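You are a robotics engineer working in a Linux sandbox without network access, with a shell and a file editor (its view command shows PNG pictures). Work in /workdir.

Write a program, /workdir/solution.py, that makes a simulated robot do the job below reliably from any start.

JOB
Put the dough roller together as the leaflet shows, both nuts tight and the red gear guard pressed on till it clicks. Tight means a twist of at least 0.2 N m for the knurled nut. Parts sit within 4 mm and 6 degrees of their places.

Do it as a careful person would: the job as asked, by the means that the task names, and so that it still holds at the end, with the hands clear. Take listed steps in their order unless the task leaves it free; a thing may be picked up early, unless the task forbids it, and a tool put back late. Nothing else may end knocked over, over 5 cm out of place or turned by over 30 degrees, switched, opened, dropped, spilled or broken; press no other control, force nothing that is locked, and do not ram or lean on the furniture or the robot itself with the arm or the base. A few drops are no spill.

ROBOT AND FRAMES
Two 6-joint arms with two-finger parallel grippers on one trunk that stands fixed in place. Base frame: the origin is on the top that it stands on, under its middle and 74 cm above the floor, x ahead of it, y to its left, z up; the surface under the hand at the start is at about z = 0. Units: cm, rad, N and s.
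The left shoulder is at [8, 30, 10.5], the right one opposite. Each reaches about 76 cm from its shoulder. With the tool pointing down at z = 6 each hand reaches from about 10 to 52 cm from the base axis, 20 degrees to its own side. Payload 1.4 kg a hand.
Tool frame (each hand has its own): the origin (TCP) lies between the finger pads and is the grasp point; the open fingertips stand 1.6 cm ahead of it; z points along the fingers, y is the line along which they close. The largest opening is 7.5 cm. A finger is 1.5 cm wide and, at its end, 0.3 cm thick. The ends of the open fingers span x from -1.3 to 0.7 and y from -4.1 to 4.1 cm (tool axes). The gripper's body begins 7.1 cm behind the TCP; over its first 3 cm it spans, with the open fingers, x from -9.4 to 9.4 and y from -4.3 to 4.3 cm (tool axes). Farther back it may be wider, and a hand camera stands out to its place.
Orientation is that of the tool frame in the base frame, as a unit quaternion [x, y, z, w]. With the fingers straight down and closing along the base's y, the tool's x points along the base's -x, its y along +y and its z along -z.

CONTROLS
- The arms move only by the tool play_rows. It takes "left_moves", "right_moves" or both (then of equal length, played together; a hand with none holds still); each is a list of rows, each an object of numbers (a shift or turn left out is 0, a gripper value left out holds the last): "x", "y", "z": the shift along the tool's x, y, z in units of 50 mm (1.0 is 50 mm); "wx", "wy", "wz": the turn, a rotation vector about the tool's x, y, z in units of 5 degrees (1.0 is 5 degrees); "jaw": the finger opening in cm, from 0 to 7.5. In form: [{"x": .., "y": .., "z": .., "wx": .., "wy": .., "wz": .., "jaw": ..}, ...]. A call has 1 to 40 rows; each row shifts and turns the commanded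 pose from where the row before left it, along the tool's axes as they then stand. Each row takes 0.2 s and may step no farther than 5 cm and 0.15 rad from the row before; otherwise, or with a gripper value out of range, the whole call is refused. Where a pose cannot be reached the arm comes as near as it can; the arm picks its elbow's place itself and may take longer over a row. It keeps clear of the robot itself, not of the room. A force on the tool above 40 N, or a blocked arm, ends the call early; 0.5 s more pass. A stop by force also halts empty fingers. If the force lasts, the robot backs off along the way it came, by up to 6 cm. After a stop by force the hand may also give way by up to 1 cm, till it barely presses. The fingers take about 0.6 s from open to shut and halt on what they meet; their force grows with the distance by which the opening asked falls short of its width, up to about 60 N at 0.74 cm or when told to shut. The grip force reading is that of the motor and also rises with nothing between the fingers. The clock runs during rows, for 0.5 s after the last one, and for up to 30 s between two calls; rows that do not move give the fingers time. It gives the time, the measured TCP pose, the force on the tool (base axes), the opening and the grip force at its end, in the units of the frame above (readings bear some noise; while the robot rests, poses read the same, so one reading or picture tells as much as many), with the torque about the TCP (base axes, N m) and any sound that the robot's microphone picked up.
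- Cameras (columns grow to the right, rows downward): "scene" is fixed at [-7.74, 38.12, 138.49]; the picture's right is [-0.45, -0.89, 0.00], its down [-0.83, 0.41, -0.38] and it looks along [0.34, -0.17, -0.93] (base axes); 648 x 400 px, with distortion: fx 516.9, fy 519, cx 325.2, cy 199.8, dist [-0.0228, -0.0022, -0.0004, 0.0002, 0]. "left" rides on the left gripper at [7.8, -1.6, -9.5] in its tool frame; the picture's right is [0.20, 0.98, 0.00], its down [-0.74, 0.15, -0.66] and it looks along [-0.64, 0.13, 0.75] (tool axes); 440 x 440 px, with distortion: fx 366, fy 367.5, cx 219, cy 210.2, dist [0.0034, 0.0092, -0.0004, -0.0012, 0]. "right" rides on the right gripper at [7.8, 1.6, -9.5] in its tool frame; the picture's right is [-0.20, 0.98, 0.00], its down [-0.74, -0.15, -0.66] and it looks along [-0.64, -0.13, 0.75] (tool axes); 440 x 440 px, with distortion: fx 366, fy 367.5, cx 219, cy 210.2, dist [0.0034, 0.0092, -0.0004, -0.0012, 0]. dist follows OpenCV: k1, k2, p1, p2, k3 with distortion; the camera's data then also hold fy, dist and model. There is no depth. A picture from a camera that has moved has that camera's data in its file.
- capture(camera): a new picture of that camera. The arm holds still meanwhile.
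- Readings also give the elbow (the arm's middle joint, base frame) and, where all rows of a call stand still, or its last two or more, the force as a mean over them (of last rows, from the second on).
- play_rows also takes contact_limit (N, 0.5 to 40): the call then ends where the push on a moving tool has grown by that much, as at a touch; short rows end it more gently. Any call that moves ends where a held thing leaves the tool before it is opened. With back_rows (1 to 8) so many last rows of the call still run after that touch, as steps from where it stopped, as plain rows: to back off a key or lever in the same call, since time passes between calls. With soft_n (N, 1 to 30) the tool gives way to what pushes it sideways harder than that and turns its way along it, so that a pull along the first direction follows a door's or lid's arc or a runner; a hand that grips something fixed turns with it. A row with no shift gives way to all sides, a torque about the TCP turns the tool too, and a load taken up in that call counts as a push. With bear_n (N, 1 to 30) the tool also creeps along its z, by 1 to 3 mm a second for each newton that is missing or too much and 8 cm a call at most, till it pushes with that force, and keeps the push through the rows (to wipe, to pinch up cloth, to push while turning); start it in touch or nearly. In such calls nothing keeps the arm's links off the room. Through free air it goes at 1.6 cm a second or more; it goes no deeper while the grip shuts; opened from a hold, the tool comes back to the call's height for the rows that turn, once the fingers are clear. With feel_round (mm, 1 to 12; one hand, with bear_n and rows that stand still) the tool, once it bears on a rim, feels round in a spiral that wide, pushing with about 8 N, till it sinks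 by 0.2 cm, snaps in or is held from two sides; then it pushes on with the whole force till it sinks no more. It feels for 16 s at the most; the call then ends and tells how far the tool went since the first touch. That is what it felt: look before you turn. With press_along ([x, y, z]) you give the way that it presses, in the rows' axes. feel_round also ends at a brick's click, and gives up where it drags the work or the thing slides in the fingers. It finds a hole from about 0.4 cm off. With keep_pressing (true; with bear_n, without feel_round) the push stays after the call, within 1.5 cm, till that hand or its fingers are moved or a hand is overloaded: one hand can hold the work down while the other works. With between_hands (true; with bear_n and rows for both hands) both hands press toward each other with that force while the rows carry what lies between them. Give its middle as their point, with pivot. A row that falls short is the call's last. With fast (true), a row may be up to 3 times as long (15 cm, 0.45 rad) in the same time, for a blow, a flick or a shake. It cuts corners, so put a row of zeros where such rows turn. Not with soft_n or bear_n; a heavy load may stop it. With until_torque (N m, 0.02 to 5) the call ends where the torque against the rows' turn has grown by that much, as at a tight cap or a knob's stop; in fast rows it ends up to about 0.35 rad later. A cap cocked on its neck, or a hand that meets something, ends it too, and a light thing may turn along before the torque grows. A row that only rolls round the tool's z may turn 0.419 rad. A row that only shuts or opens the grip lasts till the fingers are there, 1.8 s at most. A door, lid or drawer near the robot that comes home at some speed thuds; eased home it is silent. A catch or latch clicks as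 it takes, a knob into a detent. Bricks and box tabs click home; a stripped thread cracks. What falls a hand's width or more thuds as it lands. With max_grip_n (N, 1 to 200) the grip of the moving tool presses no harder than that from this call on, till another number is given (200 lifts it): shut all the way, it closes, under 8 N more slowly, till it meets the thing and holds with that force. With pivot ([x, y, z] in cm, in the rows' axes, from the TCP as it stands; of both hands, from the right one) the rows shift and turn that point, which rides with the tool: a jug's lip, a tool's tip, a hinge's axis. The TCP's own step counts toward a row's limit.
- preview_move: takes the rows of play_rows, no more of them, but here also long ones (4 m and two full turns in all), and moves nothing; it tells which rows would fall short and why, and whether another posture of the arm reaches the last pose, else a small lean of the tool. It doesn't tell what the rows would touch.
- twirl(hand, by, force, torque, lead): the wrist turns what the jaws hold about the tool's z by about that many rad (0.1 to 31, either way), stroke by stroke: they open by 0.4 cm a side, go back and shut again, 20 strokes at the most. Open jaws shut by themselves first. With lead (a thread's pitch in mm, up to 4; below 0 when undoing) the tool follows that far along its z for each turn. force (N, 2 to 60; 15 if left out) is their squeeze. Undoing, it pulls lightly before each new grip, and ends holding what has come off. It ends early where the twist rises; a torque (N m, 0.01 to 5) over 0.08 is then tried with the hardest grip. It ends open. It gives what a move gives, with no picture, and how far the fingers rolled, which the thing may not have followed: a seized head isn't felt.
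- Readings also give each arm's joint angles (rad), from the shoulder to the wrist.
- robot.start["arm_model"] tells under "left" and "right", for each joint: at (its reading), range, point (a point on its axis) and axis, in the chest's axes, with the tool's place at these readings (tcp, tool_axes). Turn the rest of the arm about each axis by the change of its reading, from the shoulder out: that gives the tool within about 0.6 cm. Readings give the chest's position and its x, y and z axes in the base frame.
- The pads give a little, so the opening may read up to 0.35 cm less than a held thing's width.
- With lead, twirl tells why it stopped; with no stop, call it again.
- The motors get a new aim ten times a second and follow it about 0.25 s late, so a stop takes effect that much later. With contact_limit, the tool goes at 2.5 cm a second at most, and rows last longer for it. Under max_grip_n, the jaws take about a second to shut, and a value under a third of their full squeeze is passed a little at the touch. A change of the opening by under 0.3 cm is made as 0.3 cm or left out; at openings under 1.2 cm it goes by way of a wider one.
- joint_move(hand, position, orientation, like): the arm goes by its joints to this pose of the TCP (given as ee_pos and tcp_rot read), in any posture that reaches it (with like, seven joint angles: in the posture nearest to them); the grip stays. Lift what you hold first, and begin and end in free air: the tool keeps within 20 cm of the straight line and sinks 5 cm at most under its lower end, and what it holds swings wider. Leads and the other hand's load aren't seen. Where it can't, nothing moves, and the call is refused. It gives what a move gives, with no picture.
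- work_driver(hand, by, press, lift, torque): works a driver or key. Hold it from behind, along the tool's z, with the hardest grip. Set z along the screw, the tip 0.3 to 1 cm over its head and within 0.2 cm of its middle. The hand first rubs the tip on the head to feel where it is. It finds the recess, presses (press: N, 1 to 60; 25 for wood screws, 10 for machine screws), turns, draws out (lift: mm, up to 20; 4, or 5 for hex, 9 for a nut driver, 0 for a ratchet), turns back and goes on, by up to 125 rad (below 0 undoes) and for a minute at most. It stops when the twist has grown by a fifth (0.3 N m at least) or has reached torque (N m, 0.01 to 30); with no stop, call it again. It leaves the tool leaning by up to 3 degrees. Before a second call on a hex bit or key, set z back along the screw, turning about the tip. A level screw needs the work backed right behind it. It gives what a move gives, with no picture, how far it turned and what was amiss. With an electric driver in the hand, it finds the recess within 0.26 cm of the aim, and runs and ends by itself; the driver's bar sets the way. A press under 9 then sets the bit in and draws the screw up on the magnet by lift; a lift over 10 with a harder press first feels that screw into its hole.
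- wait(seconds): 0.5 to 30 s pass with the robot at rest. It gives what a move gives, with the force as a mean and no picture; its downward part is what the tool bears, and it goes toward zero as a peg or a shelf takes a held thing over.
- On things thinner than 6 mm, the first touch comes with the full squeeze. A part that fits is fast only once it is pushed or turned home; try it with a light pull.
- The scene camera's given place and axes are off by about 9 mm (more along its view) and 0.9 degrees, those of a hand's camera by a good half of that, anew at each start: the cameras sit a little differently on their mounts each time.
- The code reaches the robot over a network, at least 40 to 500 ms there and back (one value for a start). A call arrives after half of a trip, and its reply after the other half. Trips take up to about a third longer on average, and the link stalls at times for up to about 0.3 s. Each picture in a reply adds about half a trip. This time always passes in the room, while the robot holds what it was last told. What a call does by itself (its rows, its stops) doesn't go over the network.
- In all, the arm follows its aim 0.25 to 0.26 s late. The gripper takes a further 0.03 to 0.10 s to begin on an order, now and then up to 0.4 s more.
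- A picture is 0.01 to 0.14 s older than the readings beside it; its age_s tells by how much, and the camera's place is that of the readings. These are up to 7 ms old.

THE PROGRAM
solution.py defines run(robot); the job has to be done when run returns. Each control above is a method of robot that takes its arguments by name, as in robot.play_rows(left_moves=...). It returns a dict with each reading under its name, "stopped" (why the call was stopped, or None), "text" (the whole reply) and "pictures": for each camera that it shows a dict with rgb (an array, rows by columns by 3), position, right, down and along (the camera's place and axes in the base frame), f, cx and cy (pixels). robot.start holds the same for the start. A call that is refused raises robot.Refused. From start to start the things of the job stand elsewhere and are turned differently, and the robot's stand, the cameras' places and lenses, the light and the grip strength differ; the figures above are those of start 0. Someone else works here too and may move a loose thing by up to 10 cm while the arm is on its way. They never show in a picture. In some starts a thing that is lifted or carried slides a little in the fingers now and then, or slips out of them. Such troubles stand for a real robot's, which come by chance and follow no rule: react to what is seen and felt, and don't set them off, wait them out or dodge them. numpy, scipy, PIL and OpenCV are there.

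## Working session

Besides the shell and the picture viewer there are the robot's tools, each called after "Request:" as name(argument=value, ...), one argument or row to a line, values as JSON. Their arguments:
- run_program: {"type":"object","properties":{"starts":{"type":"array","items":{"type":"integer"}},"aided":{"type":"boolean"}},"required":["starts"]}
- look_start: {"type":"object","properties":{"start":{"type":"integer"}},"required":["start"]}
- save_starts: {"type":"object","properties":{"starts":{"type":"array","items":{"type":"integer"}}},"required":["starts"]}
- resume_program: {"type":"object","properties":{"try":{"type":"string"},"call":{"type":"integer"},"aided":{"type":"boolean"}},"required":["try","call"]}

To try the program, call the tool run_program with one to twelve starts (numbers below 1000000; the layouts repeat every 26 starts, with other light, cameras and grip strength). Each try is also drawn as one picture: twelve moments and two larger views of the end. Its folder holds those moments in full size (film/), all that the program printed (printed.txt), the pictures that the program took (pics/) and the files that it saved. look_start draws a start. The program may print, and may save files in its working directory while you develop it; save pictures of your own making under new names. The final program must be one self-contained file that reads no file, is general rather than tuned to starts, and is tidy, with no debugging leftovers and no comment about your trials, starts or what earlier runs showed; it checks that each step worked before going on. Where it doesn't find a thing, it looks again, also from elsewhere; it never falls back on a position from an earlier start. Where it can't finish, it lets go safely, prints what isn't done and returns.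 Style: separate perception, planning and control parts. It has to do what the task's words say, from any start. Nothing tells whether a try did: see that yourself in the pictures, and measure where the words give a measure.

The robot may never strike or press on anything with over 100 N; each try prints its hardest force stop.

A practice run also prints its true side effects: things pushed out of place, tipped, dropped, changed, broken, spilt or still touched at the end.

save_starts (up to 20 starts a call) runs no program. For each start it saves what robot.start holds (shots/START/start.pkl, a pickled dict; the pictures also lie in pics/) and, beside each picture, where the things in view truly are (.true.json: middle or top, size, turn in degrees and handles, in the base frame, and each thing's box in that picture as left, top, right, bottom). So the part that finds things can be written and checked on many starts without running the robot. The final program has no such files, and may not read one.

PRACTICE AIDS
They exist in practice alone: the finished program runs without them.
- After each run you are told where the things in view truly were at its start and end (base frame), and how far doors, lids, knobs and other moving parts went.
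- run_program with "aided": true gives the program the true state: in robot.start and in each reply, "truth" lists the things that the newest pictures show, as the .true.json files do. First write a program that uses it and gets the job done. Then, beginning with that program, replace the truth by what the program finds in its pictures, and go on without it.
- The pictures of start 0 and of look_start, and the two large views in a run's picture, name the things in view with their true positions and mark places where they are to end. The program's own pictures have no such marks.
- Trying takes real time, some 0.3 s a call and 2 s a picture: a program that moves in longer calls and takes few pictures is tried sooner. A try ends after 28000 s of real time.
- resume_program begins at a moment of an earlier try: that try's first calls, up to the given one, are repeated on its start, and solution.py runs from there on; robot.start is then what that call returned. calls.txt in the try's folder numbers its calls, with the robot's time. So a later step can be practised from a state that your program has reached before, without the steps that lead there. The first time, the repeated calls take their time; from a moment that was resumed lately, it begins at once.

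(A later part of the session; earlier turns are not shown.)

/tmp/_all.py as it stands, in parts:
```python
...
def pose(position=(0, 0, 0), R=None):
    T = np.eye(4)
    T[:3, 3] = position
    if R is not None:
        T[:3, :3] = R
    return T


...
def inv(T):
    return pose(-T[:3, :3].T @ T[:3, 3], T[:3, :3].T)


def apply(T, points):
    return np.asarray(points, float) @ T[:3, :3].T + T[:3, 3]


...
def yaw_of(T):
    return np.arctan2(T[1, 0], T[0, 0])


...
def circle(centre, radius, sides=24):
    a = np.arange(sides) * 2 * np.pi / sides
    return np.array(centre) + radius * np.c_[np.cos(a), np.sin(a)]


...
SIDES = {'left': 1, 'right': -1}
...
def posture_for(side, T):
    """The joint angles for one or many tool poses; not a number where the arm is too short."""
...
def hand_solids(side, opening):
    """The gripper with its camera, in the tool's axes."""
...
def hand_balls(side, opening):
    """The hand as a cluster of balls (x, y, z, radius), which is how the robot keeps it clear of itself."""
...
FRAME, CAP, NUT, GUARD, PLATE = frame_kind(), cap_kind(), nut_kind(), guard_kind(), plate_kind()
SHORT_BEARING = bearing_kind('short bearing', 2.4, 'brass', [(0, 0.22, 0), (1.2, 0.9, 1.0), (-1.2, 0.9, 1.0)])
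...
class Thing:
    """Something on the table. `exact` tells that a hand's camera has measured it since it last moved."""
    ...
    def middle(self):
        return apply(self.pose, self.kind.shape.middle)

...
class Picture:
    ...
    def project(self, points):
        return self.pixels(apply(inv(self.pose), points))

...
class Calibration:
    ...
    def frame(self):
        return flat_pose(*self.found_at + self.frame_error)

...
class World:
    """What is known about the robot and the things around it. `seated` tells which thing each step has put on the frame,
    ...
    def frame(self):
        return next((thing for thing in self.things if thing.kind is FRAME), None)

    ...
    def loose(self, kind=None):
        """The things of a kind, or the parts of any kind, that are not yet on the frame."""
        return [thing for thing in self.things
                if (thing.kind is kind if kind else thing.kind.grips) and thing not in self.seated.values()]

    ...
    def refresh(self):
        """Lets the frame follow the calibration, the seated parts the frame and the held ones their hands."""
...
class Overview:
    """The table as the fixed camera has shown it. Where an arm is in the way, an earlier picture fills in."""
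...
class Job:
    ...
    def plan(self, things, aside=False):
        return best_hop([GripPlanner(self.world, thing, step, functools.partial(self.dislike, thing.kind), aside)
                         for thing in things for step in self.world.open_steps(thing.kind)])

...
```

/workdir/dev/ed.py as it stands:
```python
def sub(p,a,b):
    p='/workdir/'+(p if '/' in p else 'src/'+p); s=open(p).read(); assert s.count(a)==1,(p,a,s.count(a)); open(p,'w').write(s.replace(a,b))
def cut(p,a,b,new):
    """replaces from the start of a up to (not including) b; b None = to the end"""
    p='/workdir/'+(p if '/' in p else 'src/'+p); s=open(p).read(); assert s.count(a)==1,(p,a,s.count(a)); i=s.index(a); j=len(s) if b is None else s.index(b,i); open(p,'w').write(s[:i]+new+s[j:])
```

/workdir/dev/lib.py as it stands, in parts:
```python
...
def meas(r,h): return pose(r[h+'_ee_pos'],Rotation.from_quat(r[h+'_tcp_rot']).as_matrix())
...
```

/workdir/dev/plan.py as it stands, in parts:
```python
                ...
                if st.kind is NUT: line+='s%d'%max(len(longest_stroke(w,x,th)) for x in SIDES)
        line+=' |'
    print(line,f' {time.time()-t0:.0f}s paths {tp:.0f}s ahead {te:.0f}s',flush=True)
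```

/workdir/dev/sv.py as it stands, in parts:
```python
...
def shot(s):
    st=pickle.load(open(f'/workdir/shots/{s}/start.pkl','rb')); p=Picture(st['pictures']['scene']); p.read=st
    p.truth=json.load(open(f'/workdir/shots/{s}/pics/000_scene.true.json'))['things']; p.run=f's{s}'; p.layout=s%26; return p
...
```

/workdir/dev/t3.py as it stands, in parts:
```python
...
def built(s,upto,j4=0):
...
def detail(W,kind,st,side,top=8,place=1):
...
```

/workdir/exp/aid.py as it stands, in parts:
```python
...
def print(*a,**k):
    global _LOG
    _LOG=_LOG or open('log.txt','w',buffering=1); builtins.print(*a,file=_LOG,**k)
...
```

```bash
sleep 330; cat /tmp/p_a.txt /tmp/p_b.txt | sort -n | sed 's/ paths.*//'; echo; cat /tmp/p_c.txt /tmp/p_d.txt | grep -a "FAIL\|NOPATH\|Error" | sed 's/ paths.*//'
```

```text
 0  L0.4 R3.3 L0.3 | L0.5 | L1.1 R2.2 | L0.5 | L0.6 L1.3 | L0.5s30 L0.5s32 | L3.4 | L0.4 R5.3 L0.0 |  25s
 1  R3.2 L0.2 L5.8 | L0.5 | L0.4 L1.0 | L0.6 | L0.7 L1.5 | L0.5s42 L0.7s26 | L1.2 | L1.1 L7.0 |  46s
 2  L2.1 R8.5 L0.4 | L0.4 | L0.4 R1.1 | L0.2 | R0.8 L3.2 | L0.4s42 L0.7s26 | L4.9 | L0.4 R0.5 |  26s
 3  L0.4 R12.3 L0.2 | L1.2 | L0.2 R3.9 L0.4 | L0.9 | L0.4 L0.7 | L0.4s42 L2.3s32 | L5.6 L1.2 | L0.2 L1.6 |  35s
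 4  L0.4 L1.1 | L3.5 L0.4 | L0.7 L1.9 | L3.9 L0.2 | L0.6 R5.2 L1.5 | L3.1s41 none | L4.5 L3.4 L3.4 L3.4 L3.4 L3.4 L3.4 L3.4 FAIL guard seat | L3.3 L2.8 L2.8 L2.8 L2.8 L2.8 L2.8 L2.8 FAIL plate seat |  45s
 5  L1.3 L2.8 | L0.8 | R4.9 L1.8 R7.7 L2.8 | L1.0 | L1.2 L6.0 L3.1 | L2.6s18 L4.7s12 | L3.8 | R4.0 L1.0 FAIL plate seat |  19s
 6  L0.5 R7.2 L0.7 | L4.0 L0.4 | L2.3 R4.1 L1.2 | L1.4 | R3.8 L0.8 R3.9 | L0.6s31 L9.2s28 | L1.2 | L0.0 L2.4 |  35s
 7  R0.5 R0.7 | L1.1 | R0.5 R0.8 | L0.8 | R0.8 R0.9 | R0.6s28 R1.3s27 | R3.2 | R0.0 R0.1 |  20s
 8  R0.2 R4.1 | L0.4 | R0.4 R0.6 | L0.1 | R0.5 L2.6 | L0.4s41 L0.6s29 | L5.0 L0.9 | R0.3 L0.8 |  23s
 9  R0.3 R10.5 R1.3 | R2.7 | R0.4 R0.5 | R1.7 | R0.6 R1.7 | R0.4s41 R0.6s30 | L4.7 R1.2 | R0.0 R0.6 |  45s
10  L1.6 R5.1 L0.7 | L0.5 | L0.8 R3.9 L1.0 | L0.4 | L1.4 R4.6 L1.2 | L0.4s41 L0.9s26 | L4.0 | R1.3 R3.5 |  19s
11  L0.4 R8.1 L1.0 | L0.6 | L0.8 L5.9 L1.8 | L0.9 | L0.6 L1.5 | L0.4s41 L0.9s22 | FAIL guard seat | L2.8 L2.6 L2.6 L2.6 L2.6 L2.6 L2.6 L2.6 FAIL plate seat |  41s
12  L0.2 R3.9 L0.9 | L0.4 | L0.4 L3.3 | L0.3 | L0.6 R3.6 L0.9 | L0.4s41 L1.5s25 | L1.1 | L1.4 R3.8 L0.5 |  51s
13  L0.3 L1.1 | L0.7 | L0.2 L0.3 | L1.1 | L0.4 L0.6 | L0.4s41 L0.8s41 | L1.1 | L0.3 L1.3 |  33s
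14  [cap] R3.3 R0.2 R2.9 | L0.6 | R0.2 none | L3.8 L3.6 L3.6 L3.6 L3.6 L3.6 L3.6 L3.6 FAIL handwheel roll seat | R3.2 R3.2 R3.2 R3.2 R3.2 R3.2 R3.2 R3.2 FAIL cap seat | R3.5 R3.1 R3.1 R3.1 R3.1 R3.1 R3.1 R3.1 FAIL nut seat | L12.8 L4.8 L4.8 L4.8 L4.8 L4.8 L4.8 L4.8 FAIL guard seat | R3.1 R3.0 R3.0 R3.0 R3.0 R3.0 R3.0 R3.0 FAIL plate seat |  69s
15  L0.2 L0.3 | L0.6 | L0.3 L0.3 | L0.8 | L0.4 L0.9 | L0.4s41 L0.4s41 | L2.9 | L1.8 L2.6 |  16s
16  L0.2 L0.9 | L0.4 | L0.3 R1.2 | L0.3 | L0.5 R1.5 | L0.5s41 L0.8s28 | L1.5 | R0.4 R1.2 |  19s
17  [nut] L3.1 L0.2 L0.3 | L0.5 | L1.5 L5.1 L0.2 | L0.7 | L0.4 L0.5 | L0.4s41 L0.5s41 | L0.9 | L0.2 L0.9 |  39s
18  [nut] R3.1 R0.3 R5.9 R0.3 | R0.7 | R0.3 R1.1 | R1.4 | R0.4 R1.8 | R0.4s41 R0.6s30 | R2.4 | R0.2 R1.9 |  31s
19  L0.6 R3.8 L0.6 | L3.8 | L0.8 L3.8 L1.0 | L5.9 | L0.8 L1.7 | R6.1 L1.0s22 FAIL nut take | L8.1 L4.2 L4.2 L4.2 L4.2 L4.2 L4.2 L4.2 FAIL guard seat | L3.4 L3.3 L3.3 L3.3 L3.3 L3.3 L3.3 L3.3 FAIL plate seat |  57s
20  R0.3 FAIL short bearing take | L3.3 L3.1 L3.1 L3.1 L3.1 L3.1 L3.1 L3.1 FAIL plain roll seat | R3.4 R3.3 R3.3 R3.3 R3.3 R3.3 R3.3 R3.3 FAIL tall bearing seat | L4.1 L4.3 L4.3 L4.3 L4.3 L4.3 L4.3 L4.3 FAIL handwheel roll seat | R3.6 R3.5 R3.5 R3.5 R3.5 R3.5 R3.5 R3.5 FAIL cap seat | R3.3 R3.0 R3.0 R3.0 R3.0 R3.0 R3.0 R3.0 FAIL nut seat | L4.8 R4.8 R3.3 R3.3 R3.3 R3.3 R3.3 R3.3 FAIL guard seat | R3.4 R3.0 R3.0 R3.0 R3.0 R3.0 R3.0 R3.0 FAIL plate seat |  66s
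21  L1.6 R3.9 L0.5 | L0.4 | R0.8 R10.6 L0.7 | L0.4 | R0.7 none | L3.2 L3.1 L3.1 L3.1 L3.1 L3.1 L3.1 L3.1 FAIL nut seat | L4.3 L4.1 L4.1 L4.1 L4.1 L4.1 L4.1 L4.1 FAIL guard seat | R2.9 R2.7 R2.7 R2.7 R2.7 R2.7 R2.7 R2.7 FAIL plate seat |  71s
22  L0.2 L1.7 | L0.6 | L0.2 L0.8 | L0.1 | L0.4 R2.3 | L0.4s41 L1.3s28 | L1.1 | L1.5 R2.9 |  15s
23  R1.4 R1.9 | R1.3 | R2.4 none | R5.9 R3.2 R3.2 R3.2 R3.2 R3.2 R3.2 R3.2 FAIL handwheel roll seat | R4.3 R4.2 R4.2 R4.2 R4.2 R4.2 R4.2 R4.2 FAIL cap seat | L5.3 L5.3 L5.3 L5.3 L5.3 L5.3 L5.3 L5.3 FAIL nut seat | L6.5 L6.4 L6.4 L6.4 L6.4 L6.4 L6.4 L6.4 FAIL guard seat | R3.2 R3.2 R3.2 R3.2 R3.2 R3.2 R3.2 R3.2 FAIL plate seat |  63s
24  R1.1 R6.8 L0.3 | L0.4 | R0.8 R8.3 L0.3 | L0.4 | R0.6 R3.4 L0.5 | L0.4s31 L0.7s30 | none | R3.3 R2.8 R2.8 R2.8 R2.8 R2.8 R2.8 R2.8 FAIL plate seat |  40s
cat: /tmp/p_d.txt: No such file or directory
```

```bash
cd /workdir/dev; pkill -f plan.py; sleep 1; pkill -f plan.py; python - <<'E'
from ed import *
sub('dev/plan.py',"        line+=' |'","""        for st in todo:
            th=(w.loose(st.kind) or [Thing(st.kind,np.eye(4))])[0]; w.seated[st]=th; th in w.things or w.things.append(th); w.refresh()
        line+=' |'""")
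E
python - <<'E'
from t3 import *
w=built(11,GUARD,-4); print(w.frame.pose[:3,3],np.degrees(yaw_of(w.frame.pose)))
for side in SIDES: detail(w,GUARD,0,side,7)
w=built(19,NUT,-4); print([(t.kind.name,t.middle.round(0)) for t in w.loose()])
for k in (0,1):
  for side in SIDES: detail(w,NUT,k,side,4,0)
w=built(20,SHORT_BEARING,-4); print([(t.kind.name,t.middle.round(0)) for t in w.things])
for k in (0,1):
  detail(w,SHORT_BEARING,k,'right',7,0)
E
```

```text
[26.145 35.591  0.   ] 175.0
guard left at [16.034 36.476  1.4  ] yaw 175 r 11.9 bearing 33
  lee 0.03 j3 own 0.52 thing -0.01 low 13.9 [ 0.34 -0.03 -0.94] [-0.94  0.08 -0.34] [0.6 0.  9.8] 5.6
  lee -0.02 j3 own 0.85 thing 0.01 low 15.8 [ 0.17 -0.02 -0.98] [-0.98  0.09 -0.17] [ 0.4  0.  11.3] 5.6
  lee -0.02 j3 own 1.20 thing 0.44 low 15.5 [ 0.34 -0.03 -0.94] [-0.94  0.08 -0.34] [ 0.6  0.  11.4] 5.6
  lee -0.06 j3 own 1.09 thing 0.47 low 16.6 [ 0.17 -0.02 -0.98] [-0.98  0.09 -0.17] [ 0.8  0.  12.1] 5.6
  lee -0.06 j3 own 1.42 thing 0.88 low 16.3 [ 0.34 -0.03 -0.94] [-0.94  0.08 -0.34] [ 1.   0.  12.2] 5.6
  lee -0.07 j3 own 0.93 thing 0.59 low 13.5 [ 0.5  -0.04 -0.87] [-0.86  0.08 -0.5 ] [0.9 0.  9.7] 5.6
  lee -0.08 j3 own 1.09 thing 0.80 low 17.0 [ 0.17 -0.02 -0.98] [-0.98  0.09 -0.17] [ 1.1  0.  12.5] 5.6
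guard right at [16.034 36.476  1.4  ] yaw 175 r 67.2 bearing 81
  lee 0.06 j2 own -2.49 thing 0.17 low 11.9 [ 0.07  0.76 -0.64] [-0.06 -0.64 -0.77] [ 0.   3.1 12.4] 2.5
  lee 0.69 j2 own -2.50 thing 0.17 low 9.6 [ 0.08  0.86 -0.5 ] [-0.04 -0.5  -0.87] [ 0.   3.3 12.3] 2.5
  lee 0.19 j2 own -2.61 thing -0.23 low 9.6 [ 0.08  0.86 -0.5 ] [-0.04 -0.5  -0.87] [ 0.  -0.5 12.3] 2.5
[('plate', array([ 6., 13.,  2.])), ('plate', array([20., -3.,  2.])), ('nut', array([ 61., -18.,   1.])), ('nut', array([74., 25.,  1.])), ('guard', array([45.,  8.,  6.]))]
nut left at [ 60.7  -17.9    0.05] yaw 91 r 72.7 bearing -41
nut right at [ 60.7  -17.9    0.05] yaw 91 r 56.0 bearing 12
  lee 0.57 j3 own 18.47 thing 2.71 low 4.5 [ 0.49 -0.08 -0.87] [-0.86  0.14 -0.5 ] [0.1 0.7 2.1] 2.7
  lee 0.65 j3 own 18.47 thing 2.53 low 4.5 [ 0.49  0.1  -0.87] [-0.85 -0.17 -0.5 ] [-0.1  0.7  2.1] 2.7
  lee 0.34 j2 own 18.47 thing 2.87 low 4.5 [ 0.44 -0.24 -0.87] [-0.76  0.42 -0.5 ] [0.4 0.6 2.1] 2.7
  lee 0.59 j3 own 18.47 thing 0.91 low 4.5 [ 0.43  0.26 -0.87] [-0.74 -0.45 -0.5 ] [-0.4  0.6  2.1] 2.7
nut left at [74.5  25.    0.05] yaw 69 r 68.7 bearing -4
nut right at [74.5  25.    0.05] yaw 69 r 87.8 bearing 39
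[('frame', array([ 20., -12.,   7.])), ('short bearing', array([ 11., -37.,   1.])), ('tall bearing', array([ 13., -61.,   2.])), ('cap', array([ 32., -60.,   1.])), ('short bearing', array([ 31., -30.,   1.])), ('tall bearing', array([ 27., -43.,   2.])), ('cap', array([ 52., -54.,   1.])), ('plain roll', array([36., 16.,  5.])), ('handwheel roll', array([45., 17.,  5.])), ('plate', array([ 51., -30.,   1.])), ('plate', array([ 53., -46.,   2.])), ('nut', array([ 50., -18.,   1.])), ('guard', array([19.,  3.,  6.])), ('roll rest', array([41., 17.,  2.])), ('plate rest', array([ 41., -41.,   1.])), ('leaflet', array([ 66., -14.,  13.]))]
short bearing right at [ 11.3 -36.9   0. ] yaw -111 r 8.7 bearing -52
  lee 0.14 j3 own -0.82 thing 0.42 low 2.7 [-0.47  0.18 -0.87] [-0.81  0.31  0.5 ] [0.  2.1 2.5] 2.4
  lee 0.14 j3 own -0.82 thing 0.42 low 2.7 [-0.47  0.18 -0.87] [-0.81  0.31  0.5 ] [0.  2.1 2.5] 2.4
  lee 0.18 j3 own -1.68 thing 0.80 low 2.0 [-0.47  0.18 -0.87] [-0.81  0.31  0.5 ] [0.  0.9 1.8] 2.4
  lee 0.18 j3 own -1.68 thing 0.80 low 2.0 [-0.47  0.18 -0.87] [-0.81  0.31  0.5 ] [0.  0.9 1.8] 2.4
  lee 0.20 j3 own -2.00 thing 1.22 low 3.9 [-0.32  0.12 -0.94] [-0.88  0.34  0.34] [0.  1.9 2.6] 2.4
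  lee 0.20 j3 own -2.00 thing 1.22 low 3.9 [-0.32  0.12 -0.94] [-0.88  0.34  0.34] [0.  1.9 2.6] 2.4
  lee 0.28 j3 own -2.26 thing 3.00 low 5.4 [ 0.32 -0.12 -0.94] [-0.88  0.34 -0.34] [0.  0.8 2.7] 2.4
short bearing right at [ 30.7 -29.9   0. ] yaw -55 r 24.7 bearing 0
  lee 0.55 j3 own 7.56 thing 3.00 low 5.7 [ 0.14  0.1  -0.98] [-0.81 -0.56 -0.17] [0.  1.  2.6] 2.4
  lee 0.55 j3 own 7.56 thing 3.00 low 5.7 [ 0.14  0.1  -0.98] [-0.81 -0.56 -0.17] [0.  1.  2.6] 2.4
  lee 0.54 j3 own 6.30 thing 3.00 low 5.7 [ 0.14  0.1  -0.98] [-0.81 -0.56 -0.17] [-0.  -1.4  2.6] 2.4
  lee 0.54 j3 own 6.30 thing 3.00 low 5.7 [ 0.14  0.1  -0.98] [-0.81 -0.56 -0.17] [ 0.  -1.4  2.6] 2.4
  lee 0.69 j3 own 6.29 thing 3.00 low 5.4 [ 0.28  0.2  -0.94] [-0.77 -0.54 -0.34] [0.  0.8 2.7] 2.4
  lee 0.69 j3 own 6.29 thing 3.00 low 5.4 [ 0.28  0.2  -0.94] [-0.77 -0.54 -0.34] [0.  0.8 2.7] 2.4
  lee 0.65 j2 own 5.10 thing 3.00 low 5.4 [ 0.28  0.2  -0.94] [-0.77 -0.54 -0.34] [ 0.  -1.6  2.7] 2.4
```

```bash
cd /workdir/dev; python - <<'E'
from st import *
ims=[]
for run,n in (('027_start9',None),):
    pass
from sv import shot
for s in (0,1,3,7,9,12,19,22):
    p=shot(s); w=World(); w.postures={h:posture_for(h,meas(p.read,h)) for h in SIDES}; w.openings={h:7.5 for h in SIDES}
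    o=Overview(w,p.read['pictures']['scene']); P=o.picture
    for h in SIDES:
        T=meas(p.read,h); c=P.project(apply(T,[7,-1.6*SIDES[h],-10]))
        if not (25<c[0]<620 and 25<c[1]<375): continue
        k=7; im=cv2.resize(cv2.getRectSubPix((255*(P.rgb[...,::-1]/255.)**0.5).astype(np.uint8),(44,44),tuple(c)),None,fx=k,fy=k,interpolation=cv2.INTER_CUBIC)
        f=lambda X:(P.project(apply(T,X))-c+22)*k
        b=hand_solids(h,7.5)[-4]; cv2.polylines(im,[cv2.convexHull(f(b.corners).astype(np.int32))],True,(0,255,0),1)
        for x in hand_balls(h,7.5)[-5:-3]:
            sc=P.focal[0]/apply(inv(P.pose)@T,x[:3])[2]; cv2.circle(im,tuple(f(x[:3]).astype(int)),int(x[3]*sc*k),(0,0,255),1)
        ims.append(im)
cv2.imwrite('/tmp/cam.png',np.vstack([np.hstack(ims[i:i+4]) for i in range(0,min(12,len(ims))//4*4,4)]))
E
```

```text
(no output)
```

View /tmp/cam.png

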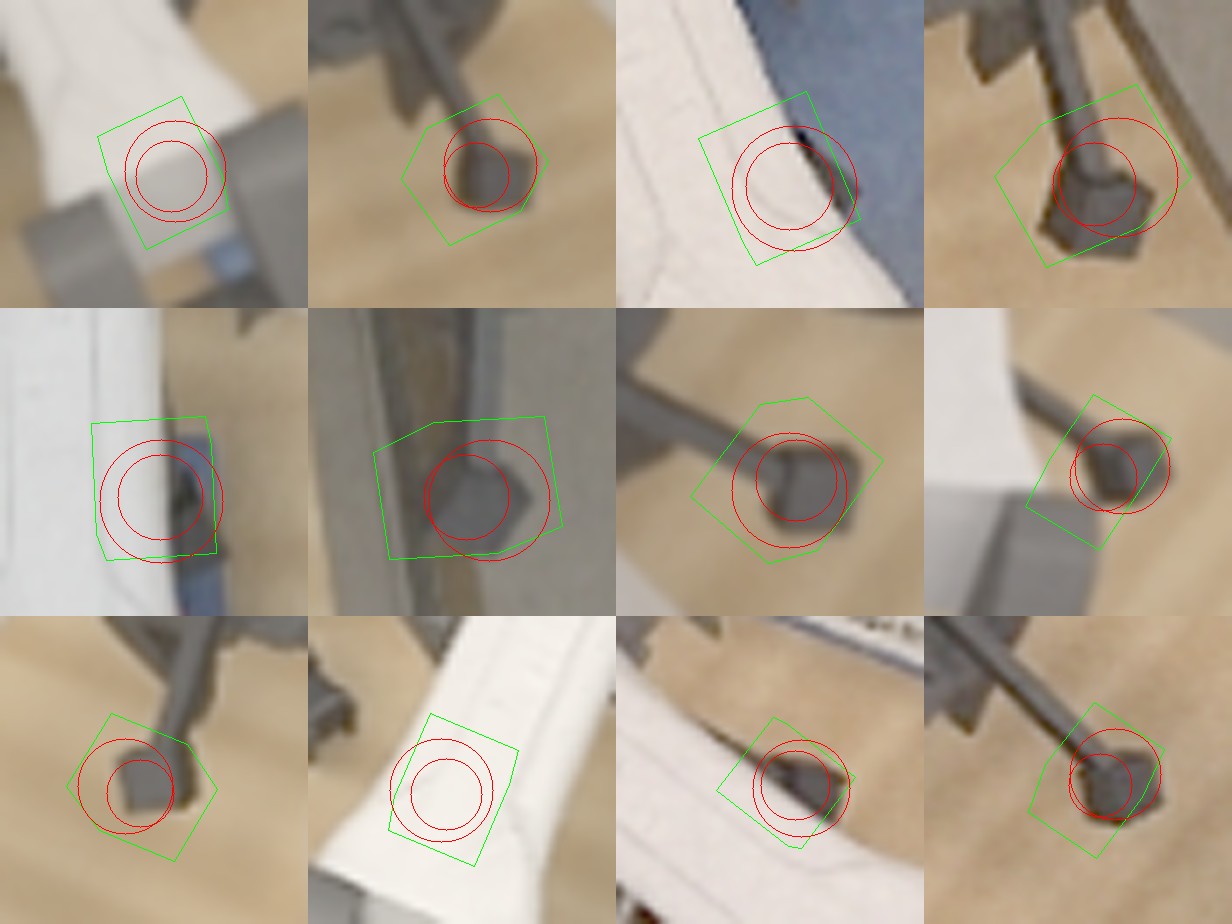

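```bash
cd /workdir; ls; wc -l src/*.py; cat mk.sh
```

```text
dev
exp
mk.sh
old
pics
resume.txt
runs
shots
solution.py
src
start0
   246 src/a_geometry.py
   162 src/b_kinematics.py
   255 src/c_parts.py
   224 src/d_edges.py
   173 src/d_tints.py
    63 src/e_calibration.py
    99 src/f_world.py
   225 src/g_sight.py
   217 src/h_space.py
   258 src/i_grips.py
   196 src/j_arms.py
   155 src/k_scout.py
   186 src/l_handler.py
   129 src/m_job.py
  2588 total
#!/bin/sh
# mk.sh [final]: builds solution.py from src (with the dev spy unless "final")
cd /workdir
if [ "$1" = final ]; then cat src/*.py > solution.py; else cat src/*.py exp/aid.py > solution.py; fi
python -c "import solution" && wc -l solution.py
```

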